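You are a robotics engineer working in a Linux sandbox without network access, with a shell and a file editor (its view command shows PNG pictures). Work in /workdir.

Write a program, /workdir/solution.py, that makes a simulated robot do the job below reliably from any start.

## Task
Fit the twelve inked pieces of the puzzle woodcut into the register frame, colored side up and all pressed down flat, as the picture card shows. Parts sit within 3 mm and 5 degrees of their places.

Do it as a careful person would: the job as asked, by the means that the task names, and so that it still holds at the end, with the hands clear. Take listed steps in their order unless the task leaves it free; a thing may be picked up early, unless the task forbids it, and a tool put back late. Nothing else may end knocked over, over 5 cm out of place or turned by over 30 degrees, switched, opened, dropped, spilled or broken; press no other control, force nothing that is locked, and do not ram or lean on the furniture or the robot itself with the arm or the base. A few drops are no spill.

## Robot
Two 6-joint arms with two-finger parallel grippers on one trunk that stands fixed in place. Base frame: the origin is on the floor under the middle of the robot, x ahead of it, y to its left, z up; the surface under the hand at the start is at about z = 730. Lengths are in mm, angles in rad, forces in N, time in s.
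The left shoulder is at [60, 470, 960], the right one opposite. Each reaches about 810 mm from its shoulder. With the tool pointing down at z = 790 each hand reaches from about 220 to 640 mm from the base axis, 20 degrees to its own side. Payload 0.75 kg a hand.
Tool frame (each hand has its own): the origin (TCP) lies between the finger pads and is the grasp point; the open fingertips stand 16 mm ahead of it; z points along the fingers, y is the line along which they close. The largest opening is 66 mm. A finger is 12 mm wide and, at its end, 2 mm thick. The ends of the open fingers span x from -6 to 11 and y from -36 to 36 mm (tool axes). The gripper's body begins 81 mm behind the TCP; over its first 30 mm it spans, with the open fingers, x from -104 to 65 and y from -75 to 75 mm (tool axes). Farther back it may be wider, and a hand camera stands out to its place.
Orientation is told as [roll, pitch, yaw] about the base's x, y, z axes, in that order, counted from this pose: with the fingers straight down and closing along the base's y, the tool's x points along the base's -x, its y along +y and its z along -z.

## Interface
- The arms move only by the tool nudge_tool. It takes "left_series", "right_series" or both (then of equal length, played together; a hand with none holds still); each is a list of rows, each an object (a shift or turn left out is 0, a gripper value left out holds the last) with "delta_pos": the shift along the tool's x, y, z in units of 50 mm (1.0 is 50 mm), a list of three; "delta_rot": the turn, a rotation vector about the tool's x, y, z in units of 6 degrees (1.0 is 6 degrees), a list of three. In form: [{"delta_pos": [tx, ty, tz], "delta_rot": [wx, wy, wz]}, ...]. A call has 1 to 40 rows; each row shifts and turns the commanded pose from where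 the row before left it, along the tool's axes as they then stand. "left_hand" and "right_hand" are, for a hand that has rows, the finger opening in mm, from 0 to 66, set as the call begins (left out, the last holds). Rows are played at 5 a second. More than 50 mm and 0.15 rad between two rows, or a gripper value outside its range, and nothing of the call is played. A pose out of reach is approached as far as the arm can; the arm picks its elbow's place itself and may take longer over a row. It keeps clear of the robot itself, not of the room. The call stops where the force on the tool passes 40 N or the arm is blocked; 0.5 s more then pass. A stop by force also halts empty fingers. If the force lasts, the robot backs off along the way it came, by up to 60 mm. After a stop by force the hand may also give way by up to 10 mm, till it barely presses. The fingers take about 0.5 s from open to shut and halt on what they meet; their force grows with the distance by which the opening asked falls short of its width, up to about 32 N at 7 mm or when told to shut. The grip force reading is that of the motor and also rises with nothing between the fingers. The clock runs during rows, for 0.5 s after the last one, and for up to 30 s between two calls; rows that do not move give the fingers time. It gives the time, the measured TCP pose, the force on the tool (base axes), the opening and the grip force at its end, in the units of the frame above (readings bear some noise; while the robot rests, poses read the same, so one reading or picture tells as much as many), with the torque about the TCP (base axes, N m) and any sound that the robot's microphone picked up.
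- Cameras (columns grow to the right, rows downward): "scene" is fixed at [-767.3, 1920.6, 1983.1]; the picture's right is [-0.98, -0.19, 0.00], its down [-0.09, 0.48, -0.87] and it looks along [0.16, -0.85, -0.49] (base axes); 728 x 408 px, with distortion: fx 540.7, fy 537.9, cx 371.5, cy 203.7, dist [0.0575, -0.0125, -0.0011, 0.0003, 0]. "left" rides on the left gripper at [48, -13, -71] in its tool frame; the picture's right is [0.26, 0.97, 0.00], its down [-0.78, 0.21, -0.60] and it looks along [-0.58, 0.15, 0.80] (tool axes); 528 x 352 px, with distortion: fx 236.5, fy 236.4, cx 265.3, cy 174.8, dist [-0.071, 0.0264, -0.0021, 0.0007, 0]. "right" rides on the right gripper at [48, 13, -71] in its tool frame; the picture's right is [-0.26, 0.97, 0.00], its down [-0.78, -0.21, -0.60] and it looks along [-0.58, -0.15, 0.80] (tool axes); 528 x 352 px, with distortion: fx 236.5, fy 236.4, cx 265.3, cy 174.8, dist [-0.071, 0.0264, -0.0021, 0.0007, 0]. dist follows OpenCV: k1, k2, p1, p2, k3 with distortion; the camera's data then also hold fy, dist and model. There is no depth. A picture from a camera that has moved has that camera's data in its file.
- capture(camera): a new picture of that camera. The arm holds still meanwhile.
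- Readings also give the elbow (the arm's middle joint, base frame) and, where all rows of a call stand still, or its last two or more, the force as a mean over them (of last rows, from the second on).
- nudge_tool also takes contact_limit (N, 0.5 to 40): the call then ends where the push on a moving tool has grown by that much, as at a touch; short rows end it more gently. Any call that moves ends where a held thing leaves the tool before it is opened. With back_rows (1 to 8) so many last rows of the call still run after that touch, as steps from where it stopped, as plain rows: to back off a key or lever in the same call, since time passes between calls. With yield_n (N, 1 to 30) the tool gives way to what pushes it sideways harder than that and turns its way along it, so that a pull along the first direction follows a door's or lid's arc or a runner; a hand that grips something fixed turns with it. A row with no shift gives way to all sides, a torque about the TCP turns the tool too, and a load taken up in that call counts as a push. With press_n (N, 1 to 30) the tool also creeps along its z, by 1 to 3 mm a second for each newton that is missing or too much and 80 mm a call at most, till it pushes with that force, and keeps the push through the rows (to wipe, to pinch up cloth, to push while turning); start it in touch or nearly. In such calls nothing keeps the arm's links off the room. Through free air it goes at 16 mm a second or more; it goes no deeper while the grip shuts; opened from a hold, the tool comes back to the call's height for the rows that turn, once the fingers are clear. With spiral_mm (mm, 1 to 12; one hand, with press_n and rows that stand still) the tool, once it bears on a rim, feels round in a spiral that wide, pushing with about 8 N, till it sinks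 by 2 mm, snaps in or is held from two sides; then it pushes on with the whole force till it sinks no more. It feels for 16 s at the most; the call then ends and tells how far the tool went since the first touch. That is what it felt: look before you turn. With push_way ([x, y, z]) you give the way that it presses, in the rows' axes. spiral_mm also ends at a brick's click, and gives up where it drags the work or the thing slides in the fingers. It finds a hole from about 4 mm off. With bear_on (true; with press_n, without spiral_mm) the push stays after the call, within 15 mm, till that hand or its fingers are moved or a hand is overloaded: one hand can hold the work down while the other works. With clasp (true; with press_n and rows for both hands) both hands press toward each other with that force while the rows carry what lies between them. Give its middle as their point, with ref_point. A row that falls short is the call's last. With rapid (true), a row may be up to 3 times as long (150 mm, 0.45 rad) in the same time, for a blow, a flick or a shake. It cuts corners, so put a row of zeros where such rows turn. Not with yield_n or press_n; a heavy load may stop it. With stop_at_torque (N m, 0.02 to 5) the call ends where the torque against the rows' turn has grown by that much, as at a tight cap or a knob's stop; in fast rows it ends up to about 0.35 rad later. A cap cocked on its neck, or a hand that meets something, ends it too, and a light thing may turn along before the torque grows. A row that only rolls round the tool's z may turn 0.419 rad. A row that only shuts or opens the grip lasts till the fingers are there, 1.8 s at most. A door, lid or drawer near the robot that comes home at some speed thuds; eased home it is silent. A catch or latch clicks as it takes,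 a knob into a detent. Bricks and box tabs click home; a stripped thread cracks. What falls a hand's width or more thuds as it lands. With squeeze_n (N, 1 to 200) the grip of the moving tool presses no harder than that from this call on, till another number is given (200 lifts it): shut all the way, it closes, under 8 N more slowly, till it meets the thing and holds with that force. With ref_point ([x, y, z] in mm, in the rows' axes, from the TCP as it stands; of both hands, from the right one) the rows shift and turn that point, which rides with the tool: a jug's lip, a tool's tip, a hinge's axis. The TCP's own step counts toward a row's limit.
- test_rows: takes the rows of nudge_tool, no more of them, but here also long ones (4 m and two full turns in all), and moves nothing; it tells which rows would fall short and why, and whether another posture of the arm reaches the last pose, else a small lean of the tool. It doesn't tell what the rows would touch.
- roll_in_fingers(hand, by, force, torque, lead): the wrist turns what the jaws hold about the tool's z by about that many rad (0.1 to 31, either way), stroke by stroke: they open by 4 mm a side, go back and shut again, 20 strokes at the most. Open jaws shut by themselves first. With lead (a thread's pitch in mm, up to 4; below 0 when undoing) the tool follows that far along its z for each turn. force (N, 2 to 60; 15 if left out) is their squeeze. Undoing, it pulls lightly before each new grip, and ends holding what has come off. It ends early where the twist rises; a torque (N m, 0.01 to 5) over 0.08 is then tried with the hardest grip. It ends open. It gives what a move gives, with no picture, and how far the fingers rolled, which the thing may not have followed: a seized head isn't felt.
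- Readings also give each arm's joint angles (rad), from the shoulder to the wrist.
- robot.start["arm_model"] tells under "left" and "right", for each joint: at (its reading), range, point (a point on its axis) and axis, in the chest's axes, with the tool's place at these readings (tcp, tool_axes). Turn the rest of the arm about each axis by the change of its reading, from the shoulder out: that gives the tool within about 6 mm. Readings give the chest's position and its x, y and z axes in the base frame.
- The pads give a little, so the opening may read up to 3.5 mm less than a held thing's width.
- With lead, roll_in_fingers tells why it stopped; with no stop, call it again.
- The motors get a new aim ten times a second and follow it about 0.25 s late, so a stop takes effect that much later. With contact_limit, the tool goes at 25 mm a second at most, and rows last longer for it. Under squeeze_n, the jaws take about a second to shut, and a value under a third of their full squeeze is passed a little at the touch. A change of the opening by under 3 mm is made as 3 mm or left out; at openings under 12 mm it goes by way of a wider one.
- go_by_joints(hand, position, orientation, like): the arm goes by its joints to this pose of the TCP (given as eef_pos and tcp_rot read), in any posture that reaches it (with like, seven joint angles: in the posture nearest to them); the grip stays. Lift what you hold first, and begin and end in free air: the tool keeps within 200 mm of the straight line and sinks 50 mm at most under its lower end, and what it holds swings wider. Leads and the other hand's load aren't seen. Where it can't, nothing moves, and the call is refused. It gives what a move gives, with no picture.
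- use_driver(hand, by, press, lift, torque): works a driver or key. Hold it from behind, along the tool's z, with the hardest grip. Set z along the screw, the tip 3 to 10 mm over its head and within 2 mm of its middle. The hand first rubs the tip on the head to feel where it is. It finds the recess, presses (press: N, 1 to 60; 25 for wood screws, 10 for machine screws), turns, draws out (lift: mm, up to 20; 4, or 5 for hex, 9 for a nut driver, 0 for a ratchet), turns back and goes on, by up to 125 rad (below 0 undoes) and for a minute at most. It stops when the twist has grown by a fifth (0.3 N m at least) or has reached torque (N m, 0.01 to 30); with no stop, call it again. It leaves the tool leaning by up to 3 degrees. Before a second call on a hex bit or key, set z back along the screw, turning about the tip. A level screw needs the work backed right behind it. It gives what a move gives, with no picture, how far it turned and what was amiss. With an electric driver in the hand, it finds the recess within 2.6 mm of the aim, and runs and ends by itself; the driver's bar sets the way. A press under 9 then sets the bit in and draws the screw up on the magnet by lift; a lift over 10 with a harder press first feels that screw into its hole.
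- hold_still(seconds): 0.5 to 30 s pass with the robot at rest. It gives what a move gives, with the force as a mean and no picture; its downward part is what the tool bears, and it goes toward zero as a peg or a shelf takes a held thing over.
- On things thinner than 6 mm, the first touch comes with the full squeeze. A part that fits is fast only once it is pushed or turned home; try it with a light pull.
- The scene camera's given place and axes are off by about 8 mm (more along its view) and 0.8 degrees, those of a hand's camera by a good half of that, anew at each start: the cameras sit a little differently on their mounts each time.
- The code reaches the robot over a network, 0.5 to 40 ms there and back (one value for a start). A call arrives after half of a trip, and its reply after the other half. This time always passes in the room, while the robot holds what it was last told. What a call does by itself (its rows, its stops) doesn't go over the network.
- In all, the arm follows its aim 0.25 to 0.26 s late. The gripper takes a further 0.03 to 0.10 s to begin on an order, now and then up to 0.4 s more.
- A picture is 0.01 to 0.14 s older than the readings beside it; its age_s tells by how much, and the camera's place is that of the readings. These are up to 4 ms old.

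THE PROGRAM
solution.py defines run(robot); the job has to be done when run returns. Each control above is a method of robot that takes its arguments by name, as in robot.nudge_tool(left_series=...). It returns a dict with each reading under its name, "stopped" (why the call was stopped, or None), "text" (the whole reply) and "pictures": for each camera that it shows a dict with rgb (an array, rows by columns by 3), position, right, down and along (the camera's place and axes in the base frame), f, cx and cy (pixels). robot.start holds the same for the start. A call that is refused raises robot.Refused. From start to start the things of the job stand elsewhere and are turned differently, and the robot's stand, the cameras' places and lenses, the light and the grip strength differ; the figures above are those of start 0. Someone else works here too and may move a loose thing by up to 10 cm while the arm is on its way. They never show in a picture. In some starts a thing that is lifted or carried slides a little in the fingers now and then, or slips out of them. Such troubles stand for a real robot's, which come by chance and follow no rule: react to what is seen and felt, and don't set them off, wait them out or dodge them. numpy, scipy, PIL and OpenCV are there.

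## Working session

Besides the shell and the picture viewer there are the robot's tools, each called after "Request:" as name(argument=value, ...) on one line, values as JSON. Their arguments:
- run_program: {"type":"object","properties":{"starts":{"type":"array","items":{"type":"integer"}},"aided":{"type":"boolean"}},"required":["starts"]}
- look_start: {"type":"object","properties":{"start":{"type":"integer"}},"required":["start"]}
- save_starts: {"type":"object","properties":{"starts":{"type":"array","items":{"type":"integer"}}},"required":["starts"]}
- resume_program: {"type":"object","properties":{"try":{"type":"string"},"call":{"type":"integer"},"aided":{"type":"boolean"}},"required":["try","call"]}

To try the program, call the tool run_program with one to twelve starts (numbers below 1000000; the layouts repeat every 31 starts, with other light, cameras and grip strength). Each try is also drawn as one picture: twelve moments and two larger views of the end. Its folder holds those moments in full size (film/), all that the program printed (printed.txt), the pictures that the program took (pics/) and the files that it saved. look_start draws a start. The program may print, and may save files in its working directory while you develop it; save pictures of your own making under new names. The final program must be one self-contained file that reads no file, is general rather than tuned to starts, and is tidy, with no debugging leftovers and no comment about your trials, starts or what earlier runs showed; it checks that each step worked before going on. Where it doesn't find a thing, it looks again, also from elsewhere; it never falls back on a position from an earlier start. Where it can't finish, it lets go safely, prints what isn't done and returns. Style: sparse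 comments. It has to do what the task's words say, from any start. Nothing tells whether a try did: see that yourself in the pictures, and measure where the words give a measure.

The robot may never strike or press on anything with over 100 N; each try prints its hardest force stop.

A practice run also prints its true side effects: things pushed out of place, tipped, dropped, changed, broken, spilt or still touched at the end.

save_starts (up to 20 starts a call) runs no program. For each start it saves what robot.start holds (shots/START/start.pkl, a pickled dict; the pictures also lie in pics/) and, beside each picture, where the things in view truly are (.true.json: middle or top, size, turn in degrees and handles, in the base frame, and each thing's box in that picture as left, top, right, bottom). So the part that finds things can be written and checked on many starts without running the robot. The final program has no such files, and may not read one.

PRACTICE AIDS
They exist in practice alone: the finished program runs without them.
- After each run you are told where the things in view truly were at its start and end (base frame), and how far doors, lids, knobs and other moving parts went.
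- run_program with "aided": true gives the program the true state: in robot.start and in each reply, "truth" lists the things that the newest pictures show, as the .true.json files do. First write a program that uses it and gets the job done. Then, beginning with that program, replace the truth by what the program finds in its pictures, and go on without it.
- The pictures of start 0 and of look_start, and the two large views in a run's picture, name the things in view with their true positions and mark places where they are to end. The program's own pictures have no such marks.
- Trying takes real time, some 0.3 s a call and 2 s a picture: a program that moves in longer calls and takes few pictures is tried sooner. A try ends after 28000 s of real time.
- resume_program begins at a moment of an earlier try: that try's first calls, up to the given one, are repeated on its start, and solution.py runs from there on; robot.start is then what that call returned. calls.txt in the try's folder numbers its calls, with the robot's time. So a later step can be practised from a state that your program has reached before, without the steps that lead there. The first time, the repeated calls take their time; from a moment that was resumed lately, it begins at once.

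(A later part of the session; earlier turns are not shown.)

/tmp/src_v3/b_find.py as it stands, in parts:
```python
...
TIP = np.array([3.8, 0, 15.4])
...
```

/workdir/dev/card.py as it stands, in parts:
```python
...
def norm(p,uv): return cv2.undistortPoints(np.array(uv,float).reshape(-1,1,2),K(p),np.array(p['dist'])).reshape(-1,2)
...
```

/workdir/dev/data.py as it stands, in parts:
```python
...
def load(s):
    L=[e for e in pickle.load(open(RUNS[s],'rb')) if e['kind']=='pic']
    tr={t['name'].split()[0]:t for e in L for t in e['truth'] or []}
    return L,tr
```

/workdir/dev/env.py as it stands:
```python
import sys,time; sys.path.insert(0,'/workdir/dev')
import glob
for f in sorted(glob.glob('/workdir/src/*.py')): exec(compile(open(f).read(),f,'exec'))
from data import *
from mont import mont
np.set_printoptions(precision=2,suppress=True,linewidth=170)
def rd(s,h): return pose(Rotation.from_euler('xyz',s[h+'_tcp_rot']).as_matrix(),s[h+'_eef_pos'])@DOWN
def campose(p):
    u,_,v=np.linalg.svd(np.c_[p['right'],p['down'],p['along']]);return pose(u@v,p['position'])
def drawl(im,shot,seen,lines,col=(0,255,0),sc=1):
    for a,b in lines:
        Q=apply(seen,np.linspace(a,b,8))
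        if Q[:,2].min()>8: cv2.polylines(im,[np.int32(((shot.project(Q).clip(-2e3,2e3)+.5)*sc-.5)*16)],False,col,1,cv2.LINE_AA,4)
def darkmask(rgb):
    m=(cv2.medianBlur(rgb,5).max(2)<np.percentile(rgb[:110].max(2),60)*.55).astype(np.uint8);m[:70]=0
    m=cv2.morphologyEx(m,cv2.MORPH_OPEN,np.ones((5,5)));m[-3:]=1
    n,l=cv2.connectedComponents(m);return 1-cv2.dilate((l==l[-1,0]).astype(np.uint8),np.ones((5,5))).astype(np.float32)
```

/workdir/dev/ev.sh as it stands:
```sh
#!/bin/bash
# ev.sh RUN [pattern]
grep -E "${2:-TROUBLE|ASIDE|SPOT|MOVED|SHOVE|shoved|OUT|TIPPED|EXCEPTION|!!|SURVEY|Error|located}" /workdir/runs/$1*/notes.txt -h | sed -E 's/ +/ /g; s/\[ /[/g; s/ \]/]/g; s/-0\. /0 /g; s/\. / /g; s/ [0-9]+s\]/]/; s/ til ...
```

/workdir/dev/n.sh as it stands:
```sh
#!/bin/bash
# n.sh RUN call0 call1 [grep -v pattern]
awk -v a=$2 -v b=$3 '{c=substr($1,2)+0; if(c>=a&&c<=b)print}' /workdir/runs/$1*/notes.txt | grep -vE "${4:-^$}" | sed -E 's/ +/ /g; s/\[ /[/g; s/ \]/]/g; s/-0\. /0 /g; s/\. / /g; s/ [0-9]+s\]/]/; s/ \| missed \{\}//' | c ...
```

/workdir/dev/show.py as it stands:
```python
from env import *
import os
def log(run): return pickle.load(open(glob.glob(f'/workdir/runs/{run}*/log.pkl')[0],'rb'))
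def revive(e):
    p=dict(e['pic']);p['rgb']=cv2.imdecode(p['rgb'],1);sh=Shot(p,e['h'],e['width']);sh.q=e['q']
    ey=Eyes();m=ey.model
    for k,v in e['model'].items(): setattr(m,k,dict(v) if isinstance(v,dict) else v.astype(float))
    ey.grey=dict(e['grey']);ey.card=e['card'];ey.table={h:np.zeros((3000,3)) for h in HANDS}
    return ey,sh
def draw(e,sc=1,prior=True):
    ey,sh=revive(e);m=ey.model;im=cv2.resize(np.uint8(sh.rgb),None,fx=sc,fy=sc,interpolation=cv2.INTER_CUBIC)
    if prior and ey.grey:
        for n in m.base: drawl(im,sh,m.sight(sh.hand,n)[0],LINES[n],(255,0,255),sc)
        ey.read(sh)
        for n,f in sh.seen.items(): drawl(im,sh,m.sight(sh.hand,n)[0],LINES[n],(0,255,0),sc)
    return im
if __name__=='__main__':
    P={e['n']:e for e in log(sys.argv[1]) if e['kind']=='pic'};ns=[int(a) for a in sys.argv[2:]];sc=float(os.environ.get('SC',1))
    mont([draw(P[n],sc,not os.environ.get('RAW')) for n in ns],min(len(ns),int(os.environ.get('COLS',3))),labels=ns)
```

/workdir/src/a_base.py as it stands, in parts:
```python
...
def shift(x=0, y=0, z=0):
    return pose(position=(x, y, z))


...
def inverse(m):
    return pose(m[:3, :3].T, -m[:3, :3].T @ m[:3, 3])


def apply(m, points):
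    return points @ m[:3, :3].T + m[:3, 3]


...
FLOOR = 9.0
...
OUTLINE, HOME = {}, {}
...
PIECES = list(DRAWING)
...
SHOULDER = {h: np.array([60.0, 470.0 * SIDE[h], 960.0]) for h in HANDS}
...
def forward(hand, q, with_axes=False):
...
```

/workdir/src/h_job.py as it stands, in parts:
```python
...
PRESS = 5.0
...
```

Request:
run_program(starts=[15,18,5,7,8,2], aided=true)

```text
start 15: the program ran to its end; ended at 851 s after 536 calls; force stops 0; side effects: none; picture: runs/023_start15/film.png
truly, at the start (base frame, mm): grey woodcut piece middle [465.0, 413.0, 739.0], turned 102.0 degrees; blue woodcut piece middle [380.0, 226.0, 739.0], turned -163.0 degrees; teal woodcut piece middle [486.0, -150.0, 739.0], turned -127.0 degrees; green woodcut piece middle [311.0, -89.0, 739.0], turned -12.0 degrees; brown woodcut piece middle [636.0, -220.0, 739.0], turned 139.0 degrees; yellow woodcut piece middle [394.0, 319.0, 739.0], turned 118.0 degrees; white woodcut piece middle [526.0, -60.0, 739.0], turned -10.0 degrees; pink woodcut piece middle [455.0, -238.0, 739.0], turned 93.0 degrees; red woodcut piece middle [558.0, 188.0, 739.0], turned -41.0 degrees; black woodcut piece middle [294.0, 14.0, 739.0], turned -34.0 degrees; purple woodcut piece middle [324.0, 462.0, 739.0], turned -95.0 degrees; orange woodcut piece middle [558.0, 378.0, 739.0], turned -121.0 degrees; picture card middle [743.0, 136.0, 863.0], turned -89.0 degrees
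truly, at the end (base frame, mm): grey woodcut piece middle [382.0, 153.0, 748.0], turned -90.0 degrees; blue woodcut piece middle [375.0, 91.0, 748.0], turned -90.0 degrees; teal woodcut piece middle [388.0, 30.0, 748.0], turned -89.0 degrees; green woodcut piece middle [408.0, 140.0, 748.0], turned -91.0 degrees; brown woodcut piece middle [398.0, 78.0, 748.0], turned -90.0 degrees; yellow woodcut piece middle [437.0, 29.0, 748.0], turned -90.0 degrees; white woodcut piece middle [445.0, 77.0, 748.0], turned -90.0 degrees; pink woodcut piece middle [444.0, 116.0, 748.0], turned -90.0 degrees; red woodcut piece middle [457.0, 147.0, 748.0], turned -91.0 degrees; black woodcut piece middle [464.0, 163.0, 748.0], turned -90.0 degrees; purple woodcut piece middle [475.0, 110.0, 748.0], turned -90.0 degrees; orange woodcut piece middle [471.0, 40.0, 748.0], turned -91.0 degrees; scrap tray middle [350.0, 610.0, 745.0], turned -90.0 degrees; knurled end nut middle [550.0, 710.0, 738.0], turned -90.0 degrees
All twelve pieces lie in their places, pressed flat.
{'SURVEY:': 1, 'PLAN': 14, 'IN': 12, 'RELEASED': 13, 'SPOT': 1, 'MOVED': 1, 'SHOVE': 13, 'PRESS': 12} inside 12
clock 851.1 calls 536 pics 156 cpu 67

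start 18: the program ran to its end; ended at 925 s after 533 calls; force stops 0; side effects: none; picture: runs/023_start18/film.png
truly, at the start (base frame, mm): grey woodcut piece middle [385.0, 93.0, 739.0], turned 15.0 degrees; blue woodcut piece middle [414.0, 282.0, 739.0], turned 15.0 degrees; teal woodcut piece middle [577.0, -198.0, 739.0], turned 132.0 degrees; green woodcut piece middle [391.0, -133.0, 739.0], turned -47.0 degrees; brown woodcut piece middle [493.0, -190.0, 739.0], turned -106.0 degrees; yellow woodcut piece middle [575.0, 259.0, 739.0], turned -58.0 degrees; white woodcut piece middle [428.0, -286.0, 739.0], turned -140.0 degrees; pink woodcut piece middle [686.0, -210.0, 739.0], turned -4.0 degrees; red woodcut piece middle [472.0, 399.0, 739.0], turned 17.0 degrees; black woodcut piece middle [404.0, -11.0, 739.0], turned -83.0 degrees; purple woodcut piece middle [679.0, 142.0, 739.0], turned -148.0 degrees; orange woodcut piece middle [638.0, 389.0, 739.0], turned -34.0 degrees
truly, at the end (base frame, mm): grey woodcut piece middle [482.0, 102.0, 748.0], turned -90.0 degrees; blue woodcut piece middle [475.0, 38.0, 748.0], turned -90.0 degrees; teal woodcut piece middle [487.0, -23.0, 748.0], turned -90.0 degrees; green woodcut piece middle [510.0, 89.0, 748.0], turned -89.0 degrees; brown woodcut piece middle [497.0, 25.0, 748.0], turned -90.0 degrees; yellow woodcut piece middle [537.0, -24.0, 748.0], turned -90.0 degrees; white woodcut piece middle [546.0, 24.0, 748.0], turned -90.0 degrees; pink woodcut piece middle [544.0, 64.0, 748.0], turned -89.0 degrees; red woodcut piece middle [558.0, 96.0, 748.0], turned -90.0 degrees; black woodcut piece middle [564.0, 114.0, 748.0], turned -90.0 degrees; purple woodcut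 piece middle [575.0, 58.0, 748.0], turned -90.0 degrees; orange woodcut piece middle [571.0, -12.0, 748.0], turned -90.0 degrees; scrap tray middle [450.0, 560.0, 745.0], turned -90.0 degrees
All twelve pieces lie in their places, pressed flat.
{'SURVEY:': 1, 'PLAN': 18, 'IN': 12, 'RELEASED': 17, 'TROUBLE': 1, 'SHOVE': 4, 'PRESS': 12} inside 12
clock 925.2 calls 533 pics 151 cpu 57

start 5: the program ran to its end; ended at 776 s after 477 calls; force stops 0; side effects: none; picture: runs/023_start5/film.png
truly, at the start (base frame, mm): grey woodcut piece middle [538.0, 381.0, 739.0], turned -114.0 degrees; blue woodcut piece middle [460.0, 312.0, 739.0], turned 116.0 degrees; teal woodcut piece middle [547.0, -108.0, 739.0], turned -89.0 degrees; green woodcut piece middle [582.0, -269.0, 739.0], turned -146.0 degrees; brown woodcut piece middle [431.0, -299.0, 739.0], turned 25.0 degrees; yellow woodcut piece middle [355.0, 79.0, 739.0], turned 2.0 degrees; white woodcut piece middle [468.0, -208.0, 739.0], turned 164.0 degrees; pink woodcut piece middle [319.0, -240.0, 739.0], turned 148.0 degrees; red woodcut piece middle [542.0, 469.0, 739.0], turned -99.0 degrees; black woodcut piece middle [369.0, -112.0, 739.0], turned -165.0 degrees; purple woodcut piece middle [574.0, 248.0, 739.0], turned -81.0 degrees; orange woodcut piece middle [721.0, 335.0, 739.0], turned -110.0 degrees
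truly, at the end (base frame, mm): grey woodcut piece middle [431.0, 152.0, 748.0], turned -90.0 degrees; blue woodcut piece middle [424.0, 89.0, 748.0], turned -90.0 degrees; teal woodcut piece middle [437.0, 28.0, 748.0], turned -90.0 degrees; green woodcut piece middle [459.0, 139.0, 748.0], turned -90.0 degrees; brown woodcut piece middle [447.0, 76.0, 748.0], turned -90.0 degrees; yellow woodcut piece middle [488.0, 26.0, 748.0], turned -90.0 degrees; white woodcut piece middle [495.0, 74.0, 748.0], turned -90.0 degrees; pink woodcut piece middle [493.0, 114.0, 748.0], turned -89.0 degrees; red woodcut piece middle [508.0, 146.0, 748.0], turned -90.0 degrees; black woodcut piece middle [514.0, 164.0, 748.0], turned -90.0 degrees; purple woodcut piece middle [525.0, 109.0, 748.0], turned -90.0 degrees; orange woodcut piece middle [521.0, 38.0, 748.0], turned -90.0 degrees; scrap tray middle [400.0, 610.0, 745.0], turned -90.0 degrees
All twelve pieces lie in their places, pressed flat.
{'SURVEY:': 1, 'PLAN': 15, 'IN': 12, 'RELEASED': 15, 'SHOVE': 4, 'PRESS': 12} inside 12
clock 776.0 calls 477 pics 140 cpu 57

start 7: the program ran to its end; ended at 761 s after 463 calls; force stops 0; side effects: none; picture: runs/023_start7/film.png
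truly, at the start (base frame, mm): grey woodcut piece middle [434.0, 401.0, 739.0], turned -152.0 degrees; blue woodcut piece middle [582.0, 185.0, 739.0], turned 122.0 degrees; teal woodcut piece middle [430.0, -141.0, 739.0], turned 168.0 degrees; green woodcut piece middle [585.0, 40.0, 739.0], turned 103.0 degrees; brown woodcut piece middle [298.0, -79.0, 739.0], turned -58.0 degrees; yellow woodcut piece middle [284.0, 302.0, 739.0], turned -121.0 degrees; white woodcut piece middle [370.0, -235.0, 739.0], turned -63.0 degrees; pink woodcut piece middle [635.0, -194.0, 739.0], turned -169.0 degrees; red woodcut piece middle [303.0, 143.0, 739.0], turned -125.0 degrees; black woodcut piece middle [554.0, -169.0, 739.0], turned -171.0 degrees; purple woodcut piece middle [575.0, 454.0, 739.0], turned 142.0 degrees; orange woodcut piece middle [447.0, 276.0, 739.0], turned -160.0 degrees
truly, at the end (base frame, mm): grey woodcut piece middle [381.0, 103.0, 748.0], turned -90.0 degrees; blue woodcut piece middle [374.0, 40.0, 748.0], turned -90.0 degrees; teal woodcut piece middle [387.0, -23.0, 748.0], turned -90.0 degrees; green woodcut piece middle [407.0, 91.0, 748.0], turned -90.0 degrees; brown woodcut piece middle [395.0, 28.0, 748.0], turned -90.0 degrees; yellow woodcut piece middle [437.0, -24.0, 748.0], turned -90.0 degrees; white woodcut piece middle [445.0, 24.0, 748.0], turned -90.0 degrees; pink woodcut piece middle [443.0, 65.0, 748.0], turned -89.0 degrees; red woodcut piece middle [457.0, 97.0, 748.0], turned -90.0 degrees; black woodcut piece middle [463.0, 114.0, 748.0], turned -90.0 degrees; purple woodcut piece middle [475.0, 59.0, 748.0], turned -90.0 degrees; orange woodcut piece middle [471.0, -12.0, 748.0], turned -90.0 degrees; scrap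 tray middle [350.0, 560.0, 745.0], turned -90.0 degrees; knurled end nut middle [550.0, 660.0, 738.0], turned -90.0 degrees
All twelve pieces lie in their places, pressed flat.
{'SURVEY:': 1, 'PLAN': 16, 'SPOT': 1, 'MOVED': 1, 'IN': 12, 'RELEASED': 15, 'SHOVE': 2, 'PRESS': 12} inside 12
clock 761.1 calls 463 pics 137 cpu 50

start 8: the program ran to its end; ended at 917 s after 553 calls; force stops 0; side effects: none; picture: runs/023_start8/film.png
truly, at the start (base frame, mm): grey woodcut piece middle [367.0, 310.0, 739.0], turned -112.0 degrees; blue woodcut piece middle [427.0, 193.0, 739.0], turned 16.0 degrees; teal woodcut piece middle [601.0, -218.0, 739.0], turned -32.0 degrees; green woodcut piece middle [350.0, -104.0, 739.0], turned 73.0 degrees; brown woodcut piece middle [613.0, -30.0, 739.0], turned -163.0 degrees; yellow woodcut piece middle [328.0, 112.0, 739.0], turned -83.0 degrees; white woodcut piece middle [357.0, 35.0, 739.0], turned -71.0 degrees; pink woodcut piece middle [619.0, 86.0, 739.0], turned 21.0 degrees; red woodcut piece middle [540.0, 175.0, 739.0], turned 100.0 degrees; black woodcut piece middle [552.0, -319.0, 739.0], turned -143.0 degrees; purple woodcut piece middle [463.0, 321.0, 739.0], turned 147.0 degrees; orange woodcut piece middle [652.0, 316.0, 739.0], turned 81.0 degrees
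truly, at the end (base frame, mm): grey woodcut piece middle [433.0, 53.0, 748.0], turned -91.0 degrees; blue woodcut piece middle [424.0, -11.0, 748.0], turned -90.0 degrees; teal woodcut piece middle [437.0, -73.0, 748.0], turned -90.0 degrees; green woodcut piece middle [459.0, 40.0, 748.0], turned -91.0 degrees; brown woodcut piece middle [445.0, -23.0, 748.0], turned -90.0 degrees; yellow woodcut piece middle [487.0, -74.0, 748.0], turned -90.0 degrees; white woodcut piece middle [494.0, -26.0, 748.0], turned -91.0 degrees; pink woodcut piece middle [494.0, 16.0, 748.0], turned -88.0 degrees; red woodcut piece middle [507.0, 47.0, 748.0], turned -90.0 degrees; black woodcut piece middle [513.0, 63.0, 748.0], turned -90.0 degrees; purple woodcut piece middle [525.0, 10.0, 748.0], turned -90.0 degrees; orange woodcut piece middle [521.0, -62.0, 748.0], turned -90.0 degrees; scrap tray middle [400.0, 510.0, 745.0], turned -90.0 degrees; roller spindle middle [430.0, 800.0, 846.0], turned -90.0 degrees
All twelve pieces lie in their places, pressed flat.
{'SURVEY:': 1, 'PLAN': 16, 'IN': 12, 'RELEASED': 16, 'SHOVE': 8, 'PRESS': 12} inside 12
clock 917.4 calls 553 pics 160 cpu 64

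start 2: the program ran to its end; ended at 874 s after 525 calls; force stops 0; side effects: none; picture: runs/023_start2/film.png
truly, at the start (base frame, mm): grey woodcut piece middle [586.0, 78.0, 739.0], turned 58.0 degrees; blue woodcut piece middle [336.0, 180.0, 739.0], turned -15.0 degrees; teal woodcut piece middle [594.0, -176.0, 739.0], turned 169.0 degrees; green woodcut piece middle [304.0, 47.0, 739.0], turned -110.0 degrees; brown woodcut piece middle [563.0, -51.0, 739.0], turned 167.0 degrees; yellow woodcut piece middle [481.0, 412.0, 739.0], turned -127.0 degrees; white woodcut piece middle [392.0, -141.0, 739.0], turned 146.0 degrees; pink woodcut piece middle [352.0, -278.0, 739.0], turned 61.0 degrees; red woodcut piece middle [597.0, 319.0, 739.0], turned -26.0 degrees; black woodcut piece middle [484.0, -207.0, 739.0], turned 140.0 degrees; purple woodcut piece middle [320.0, 313.0, 739.0], turned 0.0 degrees; orange woodcut piece middle [549.0, 219.0, 739.0], turned 44.0 degrees
truly, at the end (base frame, mm): grey woodcut piece middle [381.0, 103.0, 748.0], turned -90.0 degrees; teal woodcut piece middle [387.0, -22.0, 748.0], turned -90.0 degrees; green woodcut piece middle [408.0, 91.0, 748.0], turned -90.0 degrees; brown woodcut piece middle [397.0, 29.0, 748.0], turned -90.0 degrees; yellow woodcut piece middle [438.0, -23.0, 748.0], turned -90.0 degrees; white woodcut piece middle [446.0, 24.0, 748.0], turned -91.0 degrees; pink woodcut piece middle [444.0, 65.0, 748.0], turned -90.0 degrees; red woodcut piece middle [457.0, 97.0, 748.0], turned -90.0 degrees; black woodcut piece middle [464.0, 114.0, 748.0], turned -90.0 degrees; purple woodcut piece middle [475.0, 60.0, 748.0], turned -90.0 degrees; orange woodcut piece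 middle [471.0, -11.0, 748.0], turned -90.0 degrees; scrap tray middle [350.0, 560.0, 745.0], turned -90.0 degrees; knurled end nut middle [550.0, 660.0, 738.0], turned -90.0 degrees
All twelve pieces lie in their places, pressed flat.
{'SURVEY:': 1, 'PLAN': 17, 'SPOT': 4, 'MOVED': 2, 'IN': 12, 'RELEASED': 14, 'SHOVE': 6, 'TROUBLE': 1, 'OUT': 1, 'PRESS': 12} inside 12
clock 874.1 calls 525 pics 151 cpu 57
```

```bash
cd /workdir; cat > dev/fin.sh <<'EOF'
#!/bin/bash
for d in /workdir/runs/$1*; do echo -n "$(basename $d) "; grep -E "^\[.*\] end" $d/notes.txt | sed -E 's/.*end //; s/off//; s/\[/ /; s/\]//' | awk '{r=sqrt($2*$2+$3*$3); if(r>m){m=r;n=$1}; y=$7<0?-$7:$7; if(y>w)w=y; if($4>z)z=$4} END {printf "max off %.1f %s yaw %.1f z %.1f\n", m,n,w,z}'; done
EOF
chmod +x dev/fin.sh; dev/fin.sh 023; for s in 15 18 5 7 8 2; do echo == $s; dev/ev.sh 023_start$s "TROUBLE|ASIDE|SPOT|MOVED|SHOVE|shoved|OUT|TIPPED|EXCEPTION|!!|Error|missing \['" | cut -c1-130; done
```

```text
023_start15 max off 2.2 teal yaw 1.1 z 0.1
023_start18 max off 2.2 brown yaw 1.1 z 0.2
023_start2 max off 1.5 brown yaw 0.5 z 0.1
023_start5 max off 1.4 brown yaw 1.1 z 0.1
023_start7 max off 1.8 brown yaw 0.9 z 0.1
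023_start8 max off 1.7 brown yaw 1.8 z 0.1
== 15
[134 p49] SPOT brown True at [543.3 -207.2 730 0 0 137.6] true [544 -207 739.] yaw 138.0 tilt 0
[134 p49] MOVED brown at [543.3 -207.2 730 0 0 137.6] true [544 -207 739.] yaw 138.0 tilt 0
[154 p56] SHOVE brown right [-1.5 0.2 0.] off [0.1 1.6 0.6 -3.5 0.9 -4.7]
[164 p58] shoved brown by [-1.4 1.3 -0.6] off [-0.3 0.3 0 0 0.1 -4.7] 
[252 p86] SHOVE brown left [-2 -0.1 0.] off [-0.7 0.4 0 0 0 -4.9]
[260 p88] shoved brown by [-1.6 0.1 0.] off [-0.7 -1.2 0 0 0 -0.3] 
[262 p89] SHOVE purple left [0.8 0.6 0.] off [1.5 0.6 0.1 0 0 0.]
[270 p91] shoved purple by [0 0.1 -0.] off [1.4 0.7 0.1 0 0 0.1] 
[270 p91] SHOVE yellow left [1.1 -2.3 0.] off [-0.8 -1.2 0 0 0 -0.]
[279 p93] shoved yellow by [0.1 -1.4 -0.] off [0.6 -1.1 0 0 0 0.2] 
[340 p111] SHOVE white left [0.5 -1.4 0.] off [-0.1 -0.7 0 0 0 -0.8]
[348 p113] shoved white by [0.3 -1 0.] off [1 -0.3 0 0 0 -0.9] 
[453 p135] SHOVE yellow left [-0.6 1.4 0.] off [0.7 0.8 0 0 0 -0.5]
[463 p137] shoved yellow by [-0.4 0.7 -0.] off [0 0.5 0 0 0 -0.4] 
[465 p138] SHOVE yellow left [-0.7 1.5 0.] off [-0.1 0.6 0 0 0 -0.3]
[474 p140] shoved yellow by [-0.3 1.1 0.] off [-1.1 0.4 0 0 0 -0.6] 
[474 p140] SHOVE yellow left [-0.6 1.4 0.] off [-1.1 0.4 0 0 0 -0.6]
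[483 p142] shoved yellow by [0 0.1 0.] off [-1.2 0.4 0 0 0 -0.6] 
[483 p142] SHOVE yellow left [-0.8 1.8 0.] off [-1.2 0.4 0 0 0 -0.6]
[492 p144] shoved yellow by [-0.4 1.1 0.] off [-2.2 0.1 0 0 0 -0.5] 
[492 p144] SHOVE yellow left [-0.8 1.8 0.] off [-2.2 0.1 0 0 0 -0.5]
[501 p146] shoved yellow by [-0.7 0.8 0.] off [-3 -0.5 0 0 0 -0.8] 
[503 p147] SHOVE green left [0.4 -2.7 0.] off [0.2 0.2 0 0 0 0.8]
[511 p149] shoved green by [-0.2 -1.6 0.] off [1.8 -0.2 0 0 0 -0.5] 
[513 p150] SHOVE grey left [1.7 -6.8 0.] off [0.3 0 0 0 0 0.1]
[522 p152] shoved grey by [0.2 -2.2 0.] off [2.7 0.2 0 0 0 -2.3] 
[524 p153] SHOVE teal left [-0.5 5.9 0.] off [1.1 -0.4 0 0 0 0.7]
[533 p155] shoved teal by [1.2 2.7 0.] off [-2 0.4 0 0 0 0.7] 
== 18
[95 p35] !! stopped in row 6 (right hand): the held thing left the tool; the commanded pose is now the measured one []
[95 p35] TROUBLE stopped in row 6 (right hand): the held thing left the tool; the commanded pose is now the measured one
[145 p50] SHOVE green left [-4.1 3.6 0.] off [2.3 3 0.1 0 0 3.]
[154 p52] shoved green by [-2.3 1.6 0.] off [0.8 0.6 0.1 0 0 3.2] 
[154 p52] SHOVE teal left [-2.8 -2.8 0.] off [-1.2 1.7 0 0 0 4.]
[163 p54] shoved teal by [-1.7 -1.9 0.] off [0.7 -0.1 0 0 0 0.1] 
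[225 p73] SHOVE brown left [-1.9 0.7 0.] off [0.9 0.4 0.1 0 0 2.2]
[235 p75] shoved brown by [-1.1 0.4 -0.] off [0.5 -0.7 0.1 0 0 2.2] unsure
[402 p123] SHOVE red left [-1 2.8 0.] off [1.2 0.7 0.1 0 0 2.8]
[410 p125] shoved red by [-0.1 2.3 0.] off [-1 0.5 0.1 0 0 0.4] 
== 5
[107 p41] SHOVE blue left [-3.9 -0.8 0.] off [-0.8 2.6 0 0 0.1 0.2]
[118 p43] shoved blue by [-3.5 0.3 -0.] off [-1.2 -0.9 0 0 0 0.1] 
[158 p54] SHOVE green left [-5 4.9 0.] off [3.4 3.7 0 0 0 4.8]
[167 p56] shoved green by [-4.9 3.6 0.] off [-0.6 -1.4 0 0 0 0.4] 
[213 p71] SHOVE brown left [-5.4 -2.7 0.] off [-2.6 4.1 0 0 0 0.2]
[222 p73] shoved brown by [-5.5 -1.4 -0.] off [-1.2 -1.6 0 0 0 -0.] 
[289 p94] SHOVE purple left [0.9 0.5 0.] off [1.4 0.3 0 0.1 0 -0.1]
[297 p96] shoved purple by [0.4 0.8 0.] off [0.7 0.7 0 0 0 0.1] 
== 7
[47 p21] SPOT grey True at [393.3 446.1 730 0 0 -157.2] true [393 447 739.] yaw -157.0 tilt 0
[47 p21] MOVED grey at [393.3 446.1 730 0 0 -157.2] true [393 447 739.] yaw -157.0 tilt 0
[192 p67] SHOVE brown left [-5 -0.4 0.] off [-1.1 3.6 0.1 0 0.1 -3.2]
[201 p69] shoved brown by [-5.1 0.2 -0.] off [-0.9 -1.4 0 0 0.1 -0.6] 
[288 p95] SHOVE purple left [0.5 0.9 0.] off [1.8 0.9 0.1 0 0 0.]
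[296 p97] shoved purple by [-0.3 1.3 -0.] off [0.8 0.7 0.1 0 0 0.2] 
== 8
[128 p48] SHOVE green right [-4.9 4.3 0.] off [1.8 4.5 0 -0.1 -0.1 3.]
[137 p50] shoved green by [-5.3 2.4 0.] off [-0.8 -1 0 0 0 -0.1] 
[201 p70] SHOVE brown right [-4 -0.5 0.] off [-0.2 2.5 0 0 0 -0.4]
[211 p72] shoved brown by [-3.9 -0.3 -0.] off [0.1 -1.4 0 0 0 0.] 
[300 p97] SHOVE yellow left [-0.1 -2.5 0.] off [-1.1 0 0.2 0.1 -0.1 0.5]
[309 p99] shoved yellow by [0.6 -3.6 1.9] off [2 0.4 2.1 -0.3 -0.1 -0.7] 
[313 p101] SHOVE yellow right [-0.1 1 0.] off [0.9 0.1 2.3 -0.1 0.2 -0.3]
[323 p103] shoved yellow by [-0.5 0.4 -2.] off [0.5 0.1 0.3 -0.1 0 -0.5] 
[348 p111] SHOVE black right [1.5 2.6 0.] off [0.5 -0.4 0 0 0 2.1]
[357 p113] shoved black by [-0.3 1.3 -0.] off [-0.8 -0.7 0 0 0 -0.1] 
[399 p125] SHOVE white left [0.2 -1 0.] off [0.4 -0.6 0.1 0 0 -2.6]
[407 p127] shoved white by [0 -0.2 0.] off [0.6 -0.6 0.1 0 0 -2.3] 
[409 p128] SHOVE red left [0.4 1.4 0.] off [0 -0.9 0 0 0 -2.3]
[419 p130] shoved red by [-1 1.5 0.] off [-1.5 -1.9 0 0 0 -1.] 
[539 p156] SHOVE grey left [1.9 -0.6 0.] off [-0.4 -0.6 0 0 0 -0.2]
[548 p158] shoved grey by [2.3 0.1 -0.] off [-0.6 1.8 0 0 0 -0.9] 
== 2
[48 p21] SPOT grey False unknown true [566 148 739.] yaw 58.0 tilt 0
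[48 p21] MOVED grey at [587.3 77 730 0 0 57.1] true [566 148 739.] yaw 58.0 tilt 0
[50 p22] SPOT grey True at [568.2 146.2 730 0 0 58.1] true [566 148 739.] yaw 58.0 tilt 0
[135 p50] SHOVE green left [-4.2 1.7 0.] off [0.8 2.7 0 0 0 -1.3]
[144 p52] shoved green by [-4.2 0.6 0.] off [0.3 -1.5 0.1 0 0 0.2] 
[189 p67] SHOVE brown left [-5 0.6 0.] off [0.3 3.4 0 0 0.1 -3.7]
[199 p69] shoved brown by [-4.9 -0.2 0.] off [0.5 -1.6 0 0 0.1 -1.1] 
[207 p71] !! stopped in row 36 (left hand): the held thing left the tool; the commanded pose is now the measured one []
[207 p71] TROUBLE stopped in row 36 (left hand): the held thing left the tool; the commanded pose is now the measured one
[213 p73] SPOT yellow True at [571.3 163.3 730 0 0 86.1] true [571 161 739.] yaw 86.0 tilt 0
[213 p73] MOVED yellow at [571.3 163.3 730 0 0 86.1] true [571 161 739.] yaw 86.0 tilt 0
[258 p85] SPOT orange True off [-4.8 0.6 0.1 0 0 0.1] true [471 -6 748.] yaw -90.0 tilt 0
[258 p85] SHOVE orange left [-0.4 -6 0.] off [-4.8 0.6 0.1 0 0 0.1]
[270 p87] shoved orange by [-0.5 -4.9 0.] off [0.1 0.1 0.1 0 0 -0.8] 
[329 p105] SHOVE yellow left [1.5 -3.7 0.] off [-2.4 -1.5 0.2 0.1 0 -0.1]
[339 p107] shoved yellow by [2.6 -2.6 -0.] off [0.3 1.1 0.1 0.1 0 -2.6] 
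[339 p107] SHOVE purple left [1.3 0.8 0.] off [1.3 0.1 0 0.1 0 1.1]
[347 p109] shoved purple by [0.6 1 0.] off [0.2 0.7 0.1 0.1 0 0.3] 
[369 p115] OUT white way -15 [-3.8 0.5] room 0.8 off [-2.5 2.7 32.6 1.6 6.4 0.5] foot 35.1
[408 p127] SHOVE white left [-0.1 -2 0.] off [-0.6 -0.1 0.1 0 -0.1 -3.]
[418 p129] shoved white by [0.4 -2.5 -0.] off [1.2 1.1 0.1 0.1 0 -1.] 
```

```bash
cd /workdir/dev; export OMP_NUM_THREADS=1 OPENBLAS_NUM_THREADS=1; cat > t_seq.py <<'EOF'
from show import *
run,a,b=sys.argv[1],int(sys.argv[2]),int(sys.argv[3])
print('     ',' '.join(f'{n:>10s}' for n in PIECES))
for e in log(run):
    if e['kind']=='pic' and a<=e['n']<=b and 'after' in e:
        W=e['after'];print(f"{e['n']:4d} ",' '.join('%5.1f%5.1f'%tuple((inverse(W['frame']@shift(*HOME[n],FLOOR))@W[n])[:2,3]) for n in PIECES))
EOF
python t_seq.py 023_start15 122 156 | awk 'NR==1||NR==2||NR>13'; ./n.sh 023_start15 453 536 "slide|travel|look" | grep way_home; python t_seq.py 023_start8 155 160; ./n.sh 023_start8 539 548 | head -12
```

```text
            grey       blue       teal      green      brown     yellow      white       pink        red      black     purple     orange
 122   -0.5 -0.6  -0.9 -0.6   0.6 -0.4  -0.2 -1.4  -1.0 -1.6   0.6 -0.9   1.4 -0.9  -0.6 -0.7  -0.5 -0.4  -0.7  0.5   0.6  0.6   0.7  0.6
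 134    0.1 -0.1   1.1  0.8   0.7 -0.6   0.0 -0.5   1.7  1.9   0.7  0.8   1.5  1.2  -0.1  0.7  -0.0  0.4  -0.5  0.5   0.7  0.9   0.7  1.0
 135    0.1 -0.1   1.1  0.8   0.7 -0.6   0.0 -0.4   1.7  1.9   0.7  0.8   1.5  1.3   0.0  0.9   0.0  0.4  -0.5  0.6   0.7  0.9   0.7  1.0
 136    0.1 -0.1   1.0  0.9   0.7 -0.6  -0.0 -0.4   1.7  1.8   0.8  0.8   1.5  1.3  -0.0  0.9   0.0  0.4  -0.5  0.6   0.7  0.9   0.8  1.0
 137    0.1 -0.3   1.0  0.7   0.8 -0.8  -0.0 -0.4   1.6  1.6   0.0  0.5   0.8  1.1  -0.4  1.0  -0.1  0.5  -0.3  0.8   1.0  0.6   0.8  1.0
 138    0.1 -0.3   1.0  0.8   0.8 -0.8   0.0 -0.4   1.6  1.7  -0.1  0.6   0.7  1.2  -0.1  0.9   0.0  0.3  -0.3  0.5   1.1  0.7   0.9  0.7
 139    0.1 -0.2   1.0  1.0   0.8 -0.6  -0.0 -0.2   1.6  1.8  -0.1  0.7   0.7  1.3  -0.1  1.0   0.0  0.4  -0.3  0.6   1.1  0.8   0.9  0.8
 140    0.4  0.2   1.2  1.4   0.8 -0.2   0.0  0.1   1.7  1.9  -1.1  0.4  -0.3  1.3  -0.0  1.3  -0.1  1.0   0.0  1.3   0.6  1.6   0.5  0.0
 141    0.4  0.3   1.2  1.4   0.9 -0.2  -0.0  0.2   1.7  2.0  -1.1  0.4  -0.3  1.4  -0.0  1.4  -0.0  1.1  -0.0  1.4   0.6  1.8   0.6  0.1
 142    0.5  0.3   1.2  1.4   0.9 -0.2   0.1  0.2   2.1  1.9  -1.2  0.4  -0.4  1.3  -0.0  1.3   0.0  1.0   0.0  1.4   0.5  1.8   0.5  0.0
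 143    0.6  0.3   1.2  1.5   0.8 -0.2   0.1  0.3   2.0  2.0  -1.2  0.4  -0.4  1.4  -0.1  1.4   0.0  1.1   0.1  1.4   0.5  1.8   0.5  0.1
 144    0.6  0.4   1.2  1.5   0.8 -0.2  -0.0  0.3   2.1  1.6  -2.2  0.1  -1.4  1.0  -0.6  1.5   0.1  1.1   0.2  1.5  -0.2  1.2  -0.0  0.2
 145    0.6  0.4   1.2  1.5   0.8 -0.2  -0.0  0.3   2.1  1.6  -2.2  0.1  -1.4  1.1  -0.6  1.6   0.0  1.1   0.2  1.5  -0.4  1.2  -0.0  0.3
 146    0.7  0.3   1.3  1.4   1.0 -0.1   0.4  0.3   2.1  1.2  -3.0 -0.5  -2.1  0.7  -1.3  1.5  -0.4  1.0   0.0  1.4  -0.8  1.1  -0.1  0.3
 147    0.5  0.2   1.2  1.3   0.9 -0.2   0.2  0.2   2.0  1.1  -3.1 -0.5  -2.2  0.5  -1.5  1.2  -0.5  0.7  -0.1  0.9  -0.9  0.9  -0.8  0.6
 148    0.4  0.1   1.2  1.3   0.9 -0.2   0.3  0.1   2.0  1.1  -3.1 -0.6  -2.2  0.5  -1.5  1.2  -0.5  0.6  -0.2  0.9  -0.9  0.9  -0.8  0.6
 149    0.3  0.0   1.2  1.3   0.9 -0.2   1.8 -0.2   2.0  1.1  -3.1 -0.6  -2.2  0.5  -1.3  1.5  -0.4  0.5  -0.3  1.0  -1.2  0.8  -0.8  0.6
 150    0.3  0.0   1.5  0.2   1.1 -0.6   1.8 -0.2   2.1  0.8  -2.6 -0.7  -1.9  0.4  -1.3  1.6  -0.5  0.5  -0.3  1.0  -1.2  0.8  -0.7  0.5
 151    0.3 -0.1   1.5  0.1   1.1 -0.6   1.8 -0.4   2.1  0.8  -2.6 -0.7  -1.9  0.4  -1.3  1.4  -0.5  0.3  -0.4  0.8  -1.2  0.7  -0.7  0.6
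 152    2.7  0.2   1.5  0.1   1.1 -0.6   2.0 -0.1   2.1  0.8  -2.6 -0.7  -1.9  0.4  -0.9  1.4  -0.6  0.2  -0.2  0.5  -1.4  0.6  -0.7  0.5
 153    2.7  0.2   1.6 -0.3   1.1 -0.4   2.1 -0.1   2.0  0.8  -2.2 -0.6  -1.6  0.4  -0.9  1.5  -0.5  0.2  -0.2  0.6  -1.1  0.8  -0.8  0.5
 154    2.7  0.2   1.5 -0.3   0.9 -0.6   2.0 -0.0   2.0  0.8  -2.3 -0.7  -1.6  0.3  -0.9  1.5  -0.5  0.3  -0.2  0.6  -1.1  0.7  -0.8  0.5
 155    0.7  0.2  -0.8 -0.0  -2.0  0.4   1.0 -0.2  -0.7  1.0  -1.8 -0.2  -1.2  0.1  -0.3  1.4  -0.6  0.3  -0.2  0.6  -1.1  0.8  -0.8  0.5
 156    0.4  0.3  -1.1  0.0  -2.1  0.5   0.6 -0.0  -0.9  1.1  -2.1  0.2  -1.5  0.4  -0.7  1.5  -0.3  0.3  -0.0  0.6  -0.8  0.7  -0.7  0.4
[453 p135] way_home brown off [1.7 1.9 0 0 0 -0.] goal [0.5 0.6] by yellow
[465 p138] way_home brown off [1.6 1.7 0 0 0 -0.4] goal [0.5 0.5] by yellow
[474 p140] way_home brown off [1.7 1.9 0 0 0 -1.] goal [0.5 0.6] by yellow
[483 p142] way_home brown off [2.1 1.9 0 0 0 -0.9] goal [0.6 0.6] by yellow
[492 p144] way_home brown off [2.1 1.6 0 0 0 -1.2] goal [0.6 0.5] by yellow
[503 p147] way_home yellow off [-3.1 -0.5 0 0 0 -0.8] goal [-0.9 -0.2] by green
[513 p150] way_home yellow off [-2.6 -0.7 0 0 0 -0.5] goal [-0.8 -0.2] by grey
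[524 p153] way_home grey off [2.7 0.2 0 0 0 -2.2] goal [0.8 0.1] by teal
            grey       blue       teal      green      brown     yellow      white       pink        red      black     purple     orange
 155   -0.4 -0.6  -0.4 -0.7   0.6 -0.5  -0.5 -1.4  -0.1 -1.3   0.5  0.2   1.3 -0.4  -0.9  1.3  -1.6 -2.2  -0.6 -0.9  -0.8  0.3   0.7  0.9
 156   -0.4 -0.6  -0.4 -0.7   0.6 -0.4  -0.5 -1.4   0.0 -1.4   0.5  0.2   1.2 -0.4  -0.8  1.3  -1.5 -2.2  -0.6 -0.9  -0.9  0.4   0.6  0.8
 157   -0.6 -0.6  -0.4 -0.7   0.6 -0.5  -0.6 -1.4   0.0 -1.4   0.5  0.2   1.2 -0.4  -0.9  1.3  -1.6 -2.1  -0.6 -0.8  -0.9  0.4   0.6  0.8
 158   -0.6  1.8  -0.9 -0.4   1.0 -0.4  -0.6 -1.4   0.0 -1.4   0.5  0.2   1.2 -0.4  -0.9  1.3  -1.6 -2.1  -0.6 -0.8  -0.9  0.4   0.6  0.8
 159   -0.6  1.6  -0.8 -0.8   0.6 -0.6  -0.4  0.6  -0.9 -1.5   0.6  0.4   1.2 -0.4  -0.9  1.4  -1.2 -0.2  -0.1  0.0  -0.9  0.4   0.6  0.8
 160   -0.6  1.6  -0.8 -0.8   0.6 -0.6  -0.4  0.6  -0.9 -1.5   0.6  0.2   1.3 -0.4  -0.8  1.4  -1.2 -0.2  -0.1  0.1  -0.6  0.4   0.7  0.7
[539 p156] look left seen yellow frame purple pink orange black brown teal white red
[539 p156] located purple off [-0.9 0.4 0.1 0 0 0.] true [525 10 748.] yaw -90.0 tilt 0
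[539 p156] way_home red off [-1.5 -2.2 0.1 0 0 0.1] goal [-0.5 -0.7] by grey
[539 p156] SHOVE grey left [1.9 -0.6 0.] off [-0.4 -0.6 0 0 0 -0.2]
[540 p156] travel left err [1.9 -0.5 1.2] q [0.85, 0.61, 1.55, -0.04, 0.72, 0.07]
[541 p157] look left seen frame grey blue teal
[542 p157] slide by [-2.1 1 -28.5] err [1.3 -0.8 0.1] F [0.9, 0.0, 2.3]
[543 p157] slide C by [-1.3 0.8 -17.1] err [0.5 0.1 0.7] F [0.6, -1.8, 2.3]
[544 p157] slide C by [5.9 -0.8 -0.7] err [-1.7 -0.2 -1.] F [-3.9, 5.4, 2.7]
[545 p157] slide C by [3.1 -0.3 1.] err [-1.7 0.6 -1.] F [-3.6, 4.1, 1.4]
[546 p157] slide C by [-3 0 0.] err [0.6 -0.7 1.] F [5.1, -5.0, -3.3]
[547 p157] slide by [0 0 44.] err [-1.1 0.7 -0.5] F [-1.6, -0.7, -3.6]
```

```bash
cd /workdir/dev; export OMP_NUM_THREADS=1 OPENBLAS_NUM_THREADS=1; python t_seq.py 023_start15 122 135; ./n.sh 023_start15 378 425 "look|way_home" | cut -c1-110
```

```text
            grey       blue       teal      green      brown     yellow      white       pink        red      black     purple     orange
 122   -0.5 -0.6  -0.9 -0.6   0.6 -0.4  -0.2 -1.4  -1.0 -1.6   0.6 -0.9   1.4 -0.9  -0.6 -0.7  -0.5 -0.4  -0.7  0.5   0.6  0.6   0.7  0.6
 123    0.1 -0.0  -0.6 -0.7   0.6 -0.4  -0.0 -0.8  -1.0 -1.6   0.6 -1.0   1.3 -0.9  -0.6 -0.7  -0.5 -0.4  -0.7  0.5   0.6  0.6   0.7  0.6
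 124    0.2 -0.2   1.0  0.8   0.7 -0.7   0.1 -0.2   0.2  0.1   0.6 -0.9   1.4 -0.6  -0.6 -0.6  -0.5 -0.4  -0.7  0.5   0.5  0.6   0.7  0.6
 125    0.1 -0.2   1.0  0.7   0.3 -1.0  -0.0 -0.2   0.2  0.2   0.6 -0.7   1.4 -0.6  -0.6 -0.6  -0.5 -0.4  -0.7  0.5   0.5  0.6   0.7  0.6
 126    0.1 -0.2   0.9  0.7   0.5 -0.9  -0.0 -0.5   0.2  0.1   0.6 -0.7   1.4 -0.6  -0.5 -0.8  -0.6 -0.4  -0.4  0.5   0.5  0.6   0.7  0.6
 127    0.1 -0.2   0.9  0.8   0.6 -0.9  -0.0 -0.4   0.3  0.1   0.7  0.3   1.2  0.5  -0.5  0.4  -0.7 -0.5  -0.5  0.4   0.6  0.6   0.7  0.6
 128    0.1 -0.2   1.0  0.8   0.8 -0.8   0.1 -0.5   1.7  1.4   0.8  0.2   1.3  0.6  -0.5  0.6  -0.7 -0.5  -0.4  0.3   0.4  0.6   0.6  0.7
 129    0.1 -0.2   1.0  0.8   0.9 -0.8   0.2 -0.4   1.8  1.5   0.6  0.9   1.1  0.9  -0.5  0.7  -0.6 -0.5  -0.6  0.4   0.6  0.6   0.5  0.8
 130    0.1 -0.1   1.0  0.8   0.9 -0.7   0.1 -0.3   1.8  1.5   0.6  0.9   1.2  0.9  -0.5  0.8  -0.6 -0.4  -0.7  0.3   0.8  0.8   0.7  0.8
 131    0.1 -0.1   1.0  0.8   0.7 -0.5   0.1 -0.4   1.7  1.7   0.6  0.8   1.2  0.9  -0.5  0.8  -0.7 -0.4  -0.2  0.3   0.6  0.8   0.7  1.0
 132    0.1 -0.1   1.0  0.8   0.7 -0.5   0.1 -0.3   1.6  1.8   0.7  0.8   1.5  1.2  -0.5  0.7  -0.6 -0.4  -0.2  0.5   0.7  0.9   0.7  0.9
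 133    0.1 -0.1   1.0  0.8   0.7 -0.5  -0.0 -0.2   1.7  1.9   0.7  0.8   1.5  1.3  -0.3  0.7  -0.0  0.2  -0.5  0.5   0.7  0.9   0.7  1.0
 134    0.1 -0.1   1.1  0.8   0.7 -0.6   0.0 -0.5   1.7  1.9   0.7  0.8   1.5  1.2  -0.1  0.7  -0.0  0.4  -0.5  0.5   0.7  0.9   0.7  1.0
 135    0.1 -0.1   1.1  0.8   0.7 -0.6   0.0 -0.4   1.7  1.9   0.7  0.8   1.5  1.3   0.0  0.9   0.0  0.4  -0.5  0.6   0.7  0.9   0.7  1.0
[378 p121] travel left err [0 0.3 -0.4] q [0.76, 0.56, 1.64, 0.02, 0.96, 0.21]
[380 p122] slide by [0 -0.3 -23.4] err [0.3 0.1 -0.9] F [0.9, -0.3, 1.6]
[381 p122] slide C by [-0.3 -0.1 -12.2] err [0.7 -0.4 5.1] F [-4.2, 2.9, 13.5]
[383 p122] slide by [0 0 32.] err [0.4 0.2 0.5] F [-0.6, 0.2, -3.0]
[383 p122] PRESS blue off [-0.9 -0.6 0 0 0 0.2]
[384 p122] travel left err [0.5 0 0.5] q [0.87, 0.68, 1.41, 0.01, 1.07, 0.31]
[386 p123] slide by [-0.4 -0.5 -24.4] err [-1.1 1.3 -1.6] F [-0.3, 0.7, 1.4]
[387 p123] slide C by [1.1 -1.3 -11.5] err [1.6 -1.5 5.1] F [-0.2, 2.4, 11.7]
[389 p123] slide by [0 0 32.] err [1.4 1.1 0.3] F [0.3, 0.8, -3.0]
[389 p123] PRESS teal off [0.6 -0.4 0 0 0 0.1]
[390 p123] travel left err [2 1.4 1.1] q [0.92, 0.9, 0.98, 0.02, 1.27, 0.36]
[392 p124] slide by [-2.1 -1.6 -25.3] err [0.9 1.3 -0.5] F [0.1, 0.2, 1.4]
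[393 p124] slide C by [-0.9 -1.3 -12.5] err [0.5 0.8 5.3] F [-5.6, 7.3, 11.3]
[395 p124] slide by [0 0 32.] err [-0.3 0.6 1.3] F [0.1, 0.6, -2.2]
[395 p124] PRESS green off [0.1 -0.2 0 0 0 0.3]
[396 p124] travel left err [-0.8 0.3 2.2] q [0.74, 0.64, 1.49, 0.02, 1.04, 0.44]
[398 p125] slide by [0.8 -0.1 -25.8] err [-0.1 -0.3 -0.4] F [1.3, -0.5, 1.4]
[399 p125] slide C by [0.1 0.3 -12.6] err [1 -0.3 5.] F [-2.4, 3.2, 7.4]
[401 p125] slide by [0 0 32.] err [0.2 0 -0.4] F [0.4, -0.7, -2.2]
[401 p125] PRESS brown off [0.2 0.2 0 0 0 -0.3]
[402 p125] travel left err [-1.3 0.8 -1.] q [0.84, 0.77, 1.25, 0.02, 1.14, 0.54]
[404 p126] slide by [1.5 -1.2 -23.] err [-0.3 -0.3 0.7] F [-3.6, 4.0, 1.1]
[405 p126] slide C by [0.3 0.3 -13.7] err [-0.2 -0.1 5.2] F [-7.0, 7.6, 10.5]
[407 p126] slide by [0 0 32.] err [-0.5 -0.5 -0.2] F [0.9, -1.1, -3.2]
[407 p126] PRESS orange off [0.7 0.6 0 0 0 0.]
[408 p126] travel left err [-0.1 1.5 -0.2] q [0.84, 0.95, 0.92, -0.16, 1.07, 0.62]
[410 p127] slide by [0.2 -1.3 -23.9] err [-0.1 0.5 -0.9] F [-5.5, 5.8, 0.2]
[411 p127] slide C by [0.1 -0.5 -12.1] err [-0.2 0.7 5.] F [-7.7, 7.6, 9.0]
[413 p127] slide by [0 0 32.] err [0 0.4 0.2] F [1.4, -1.6, -3.2]
[413 p127] PRESS yellow off [0.7 0.3 0 0 0 -0.2]
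[414 p127] travel left err [-1.6 0.7 -2.6] q [0.88, 0.94, 0.92, -0.07, 1.19, 0.61]
[416 p128] slide by [1.9 -0.7 -21.6] err [0.4 0.6 -1.] F [-0.1, 0.4, 1.3]
[417 p128] slide C by [-0.4 -0.6 -12.] err [2.2 -1.5 4.9] F [0.9, 0.2, 9.0]
[419 p128] slide by [0 0 32.] err [0.3 0.3 -1.5] F [0.1, 0.1, -3.3]
[419 p128] PRESS purple off [0.4 0.6 0.1 0 0 0.1]
[420 p128] travel left err [-0.7 1.4 -3.6] q [0.69, 0.92, 0.96, 0.02, 1.28, 0.66]
[422 p129] slide by [0.8 -1.7 -20.1] err [0.8 0.5 1.] F [-2.5, 3.6, 1.3]
[423 p129] slide C by [-0.8 -0.5 -14.] err [0.6 0.9 5.1] F [-10.0, 8.6, 9.6]
[425 p129] slide by [0 0 32.] err [1.1 -1.1 1.5] F [1.5, -2.6, -3.4]
[425 p129] PRESS black off [-0.6 0.4 0 0 0 0.1]
```

```bash
cd /workdir/dev; export OMP_NUM_THREADS=1 OPENBLAS_NUM_THREADS=1; cat > t_give.py <<'EOF'
from show import *
G=np.array([20,21.8,24,60,46,60.])
X=[];Y=[]
for run in glob.glob('/workdir/runs/02[23]_*'):
    calls=[int(l[1:].split()[0]) for l in open(run+'/notes.txt') if '] PRESS' in l]
    L=[e for e in pickle.load(open(run+'/log.pkl','rb')) if e['kind']=='play']
    for c in calls:
        e=next(e for e in L if e['call']>c and not e['free'])
        h=e['h'];T,S=forward(h,e['q'],True);p=apply(T,TIP);V=S[:3].T+np.cross(S[3:].T,p)
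        d=(G*V[:,2])@V;d/=d[2];err=p-apply(forward(h,e['path'][-1]),TIP)
        r=(p-SHOULDER[h])[:2];r/=np.linalg.norm(r);t=np.array([-r[1],r[0]])
        X.append((d[:2]@r,d[:2]@t));Y.append((err[:2]@r,err[:2]@t,err[2]))
X=np.array(X);Y=np.array(Y);print(len(X),X.mean(0),X.std(0),Y.mean(0),Y.std(0),np.corrcoef(X[:,0],Y[:,0])[0,1],np.corrcoef(X[:,1],Y[:,1])[0,1],np.polyfit(X[:,0],Y[:,0],1))
EOF
python t_give.py; grep -A0 -E "^\[(309|311|313) " ../runs/023_start8/notes.txt | cut -c1-200; python - <<'EOF'
from show import *
for e in log('023_start8'):
    if e['kind']=='pic' and 98<=e['n']<=103: print(e['n'],e['truth'].get('yellow'))
EOF
```

```text
108 [ 0.53 -0.  ] [0.05 0.01] [1.6  0.1  5.31] [0.93 0.58 0.39] -0.40072825094258374 -0.024363279532332777 [-6.91  5.26]
[309 p99 510s]   refit yellow True
[309 p99 510s]   look left seen yellow purple black teal | missed {'frame': 0.25, 'orange': 1.0}
[309 p99 510s]   shoved yellow by [ 0.6 -3.6  1.9] off [ 2.   0.4  2.1 -0.3 -0.1 -0.7] 
--
[311 p100 512s]   look left seen green frame black brown grey blue teal | missed {'yellow': 0.7, 'purple': 0.33}
[311 p100 512s]   located brown off [ 0.2 -1.2  0.   0.  -0.   0. ] true [445. -23. 748.] yaw -90.0 tilt 0
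--
[313 p101 515s]   look left seen yellow frame purple pink orange black | missed {}
[313 p101 515s]   located orange off [ 0.9  0.6  0.   0.  -0.   0.1] true [521. -62. 748.] yaw -90.0 tilt 0
[313 p101 515s]   way_home yellow off [ 0.9  0.1  2.3 -0.1  0.2 -0.3] goal [ 0.  0.] by yellow
[313 p101 515s] SHOVE yellow right [-0.1  1.   0. ] off [ 0.9  0.1  2.3 -0.1  0.2 -0.3]
98 {'name': 'yellow woodcut piece', 'centre': [487.0, -72.0, 748.0], 'size': [53.0, 48.0, 18.0], 'yaw': -90.0, 'tilt': 0, 'foot_top_z': [739.0, 757.0]}
99 {'name': 'yellow woodcut piece', 'centre': [487.0, -74.0, 748.0], 'size': [53.0, 48.0, 18.0], 'yaw': -91.0, 'tilt': 0, 'foot_top_z': [739.0, 757.0]}
100 {'name': 'yellow woodcut piece', 'centre': [487.0, -74.0, 748.0], 'size': [53.0, 48.0, 18.0], 'yaw': -91.0, 'tilt': 0, 'foot_top_z': [739.0, 757.0]}
101 {'name': 'yellow woodcut piece', 'centre': [487.0, -74.0, 748.0], 'size': [53.0, 48.0, 18.0], 'yaw': -91.0, 'tilt': 0, 'foot_top_z': [739.0, 757.0]}
102 {'name': 'yellow woodcut piece', 'centre': [487.0, -74.0, 748.0], 'size': [53.0, 48.0, 18.0], 'yaw': -91.0, 'tilt': 0, 'foot_top_z': [739.0, 757.0]}
103 {'name': 'yellow woodcut piece', 'centre': [487.0, -73.0, 748.0], 'size': [53.0, 48.0, 18.0], 'yaw': -90.0, 'tilt': 0, 'foot_top_z': [739.0, 757.0]}
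```

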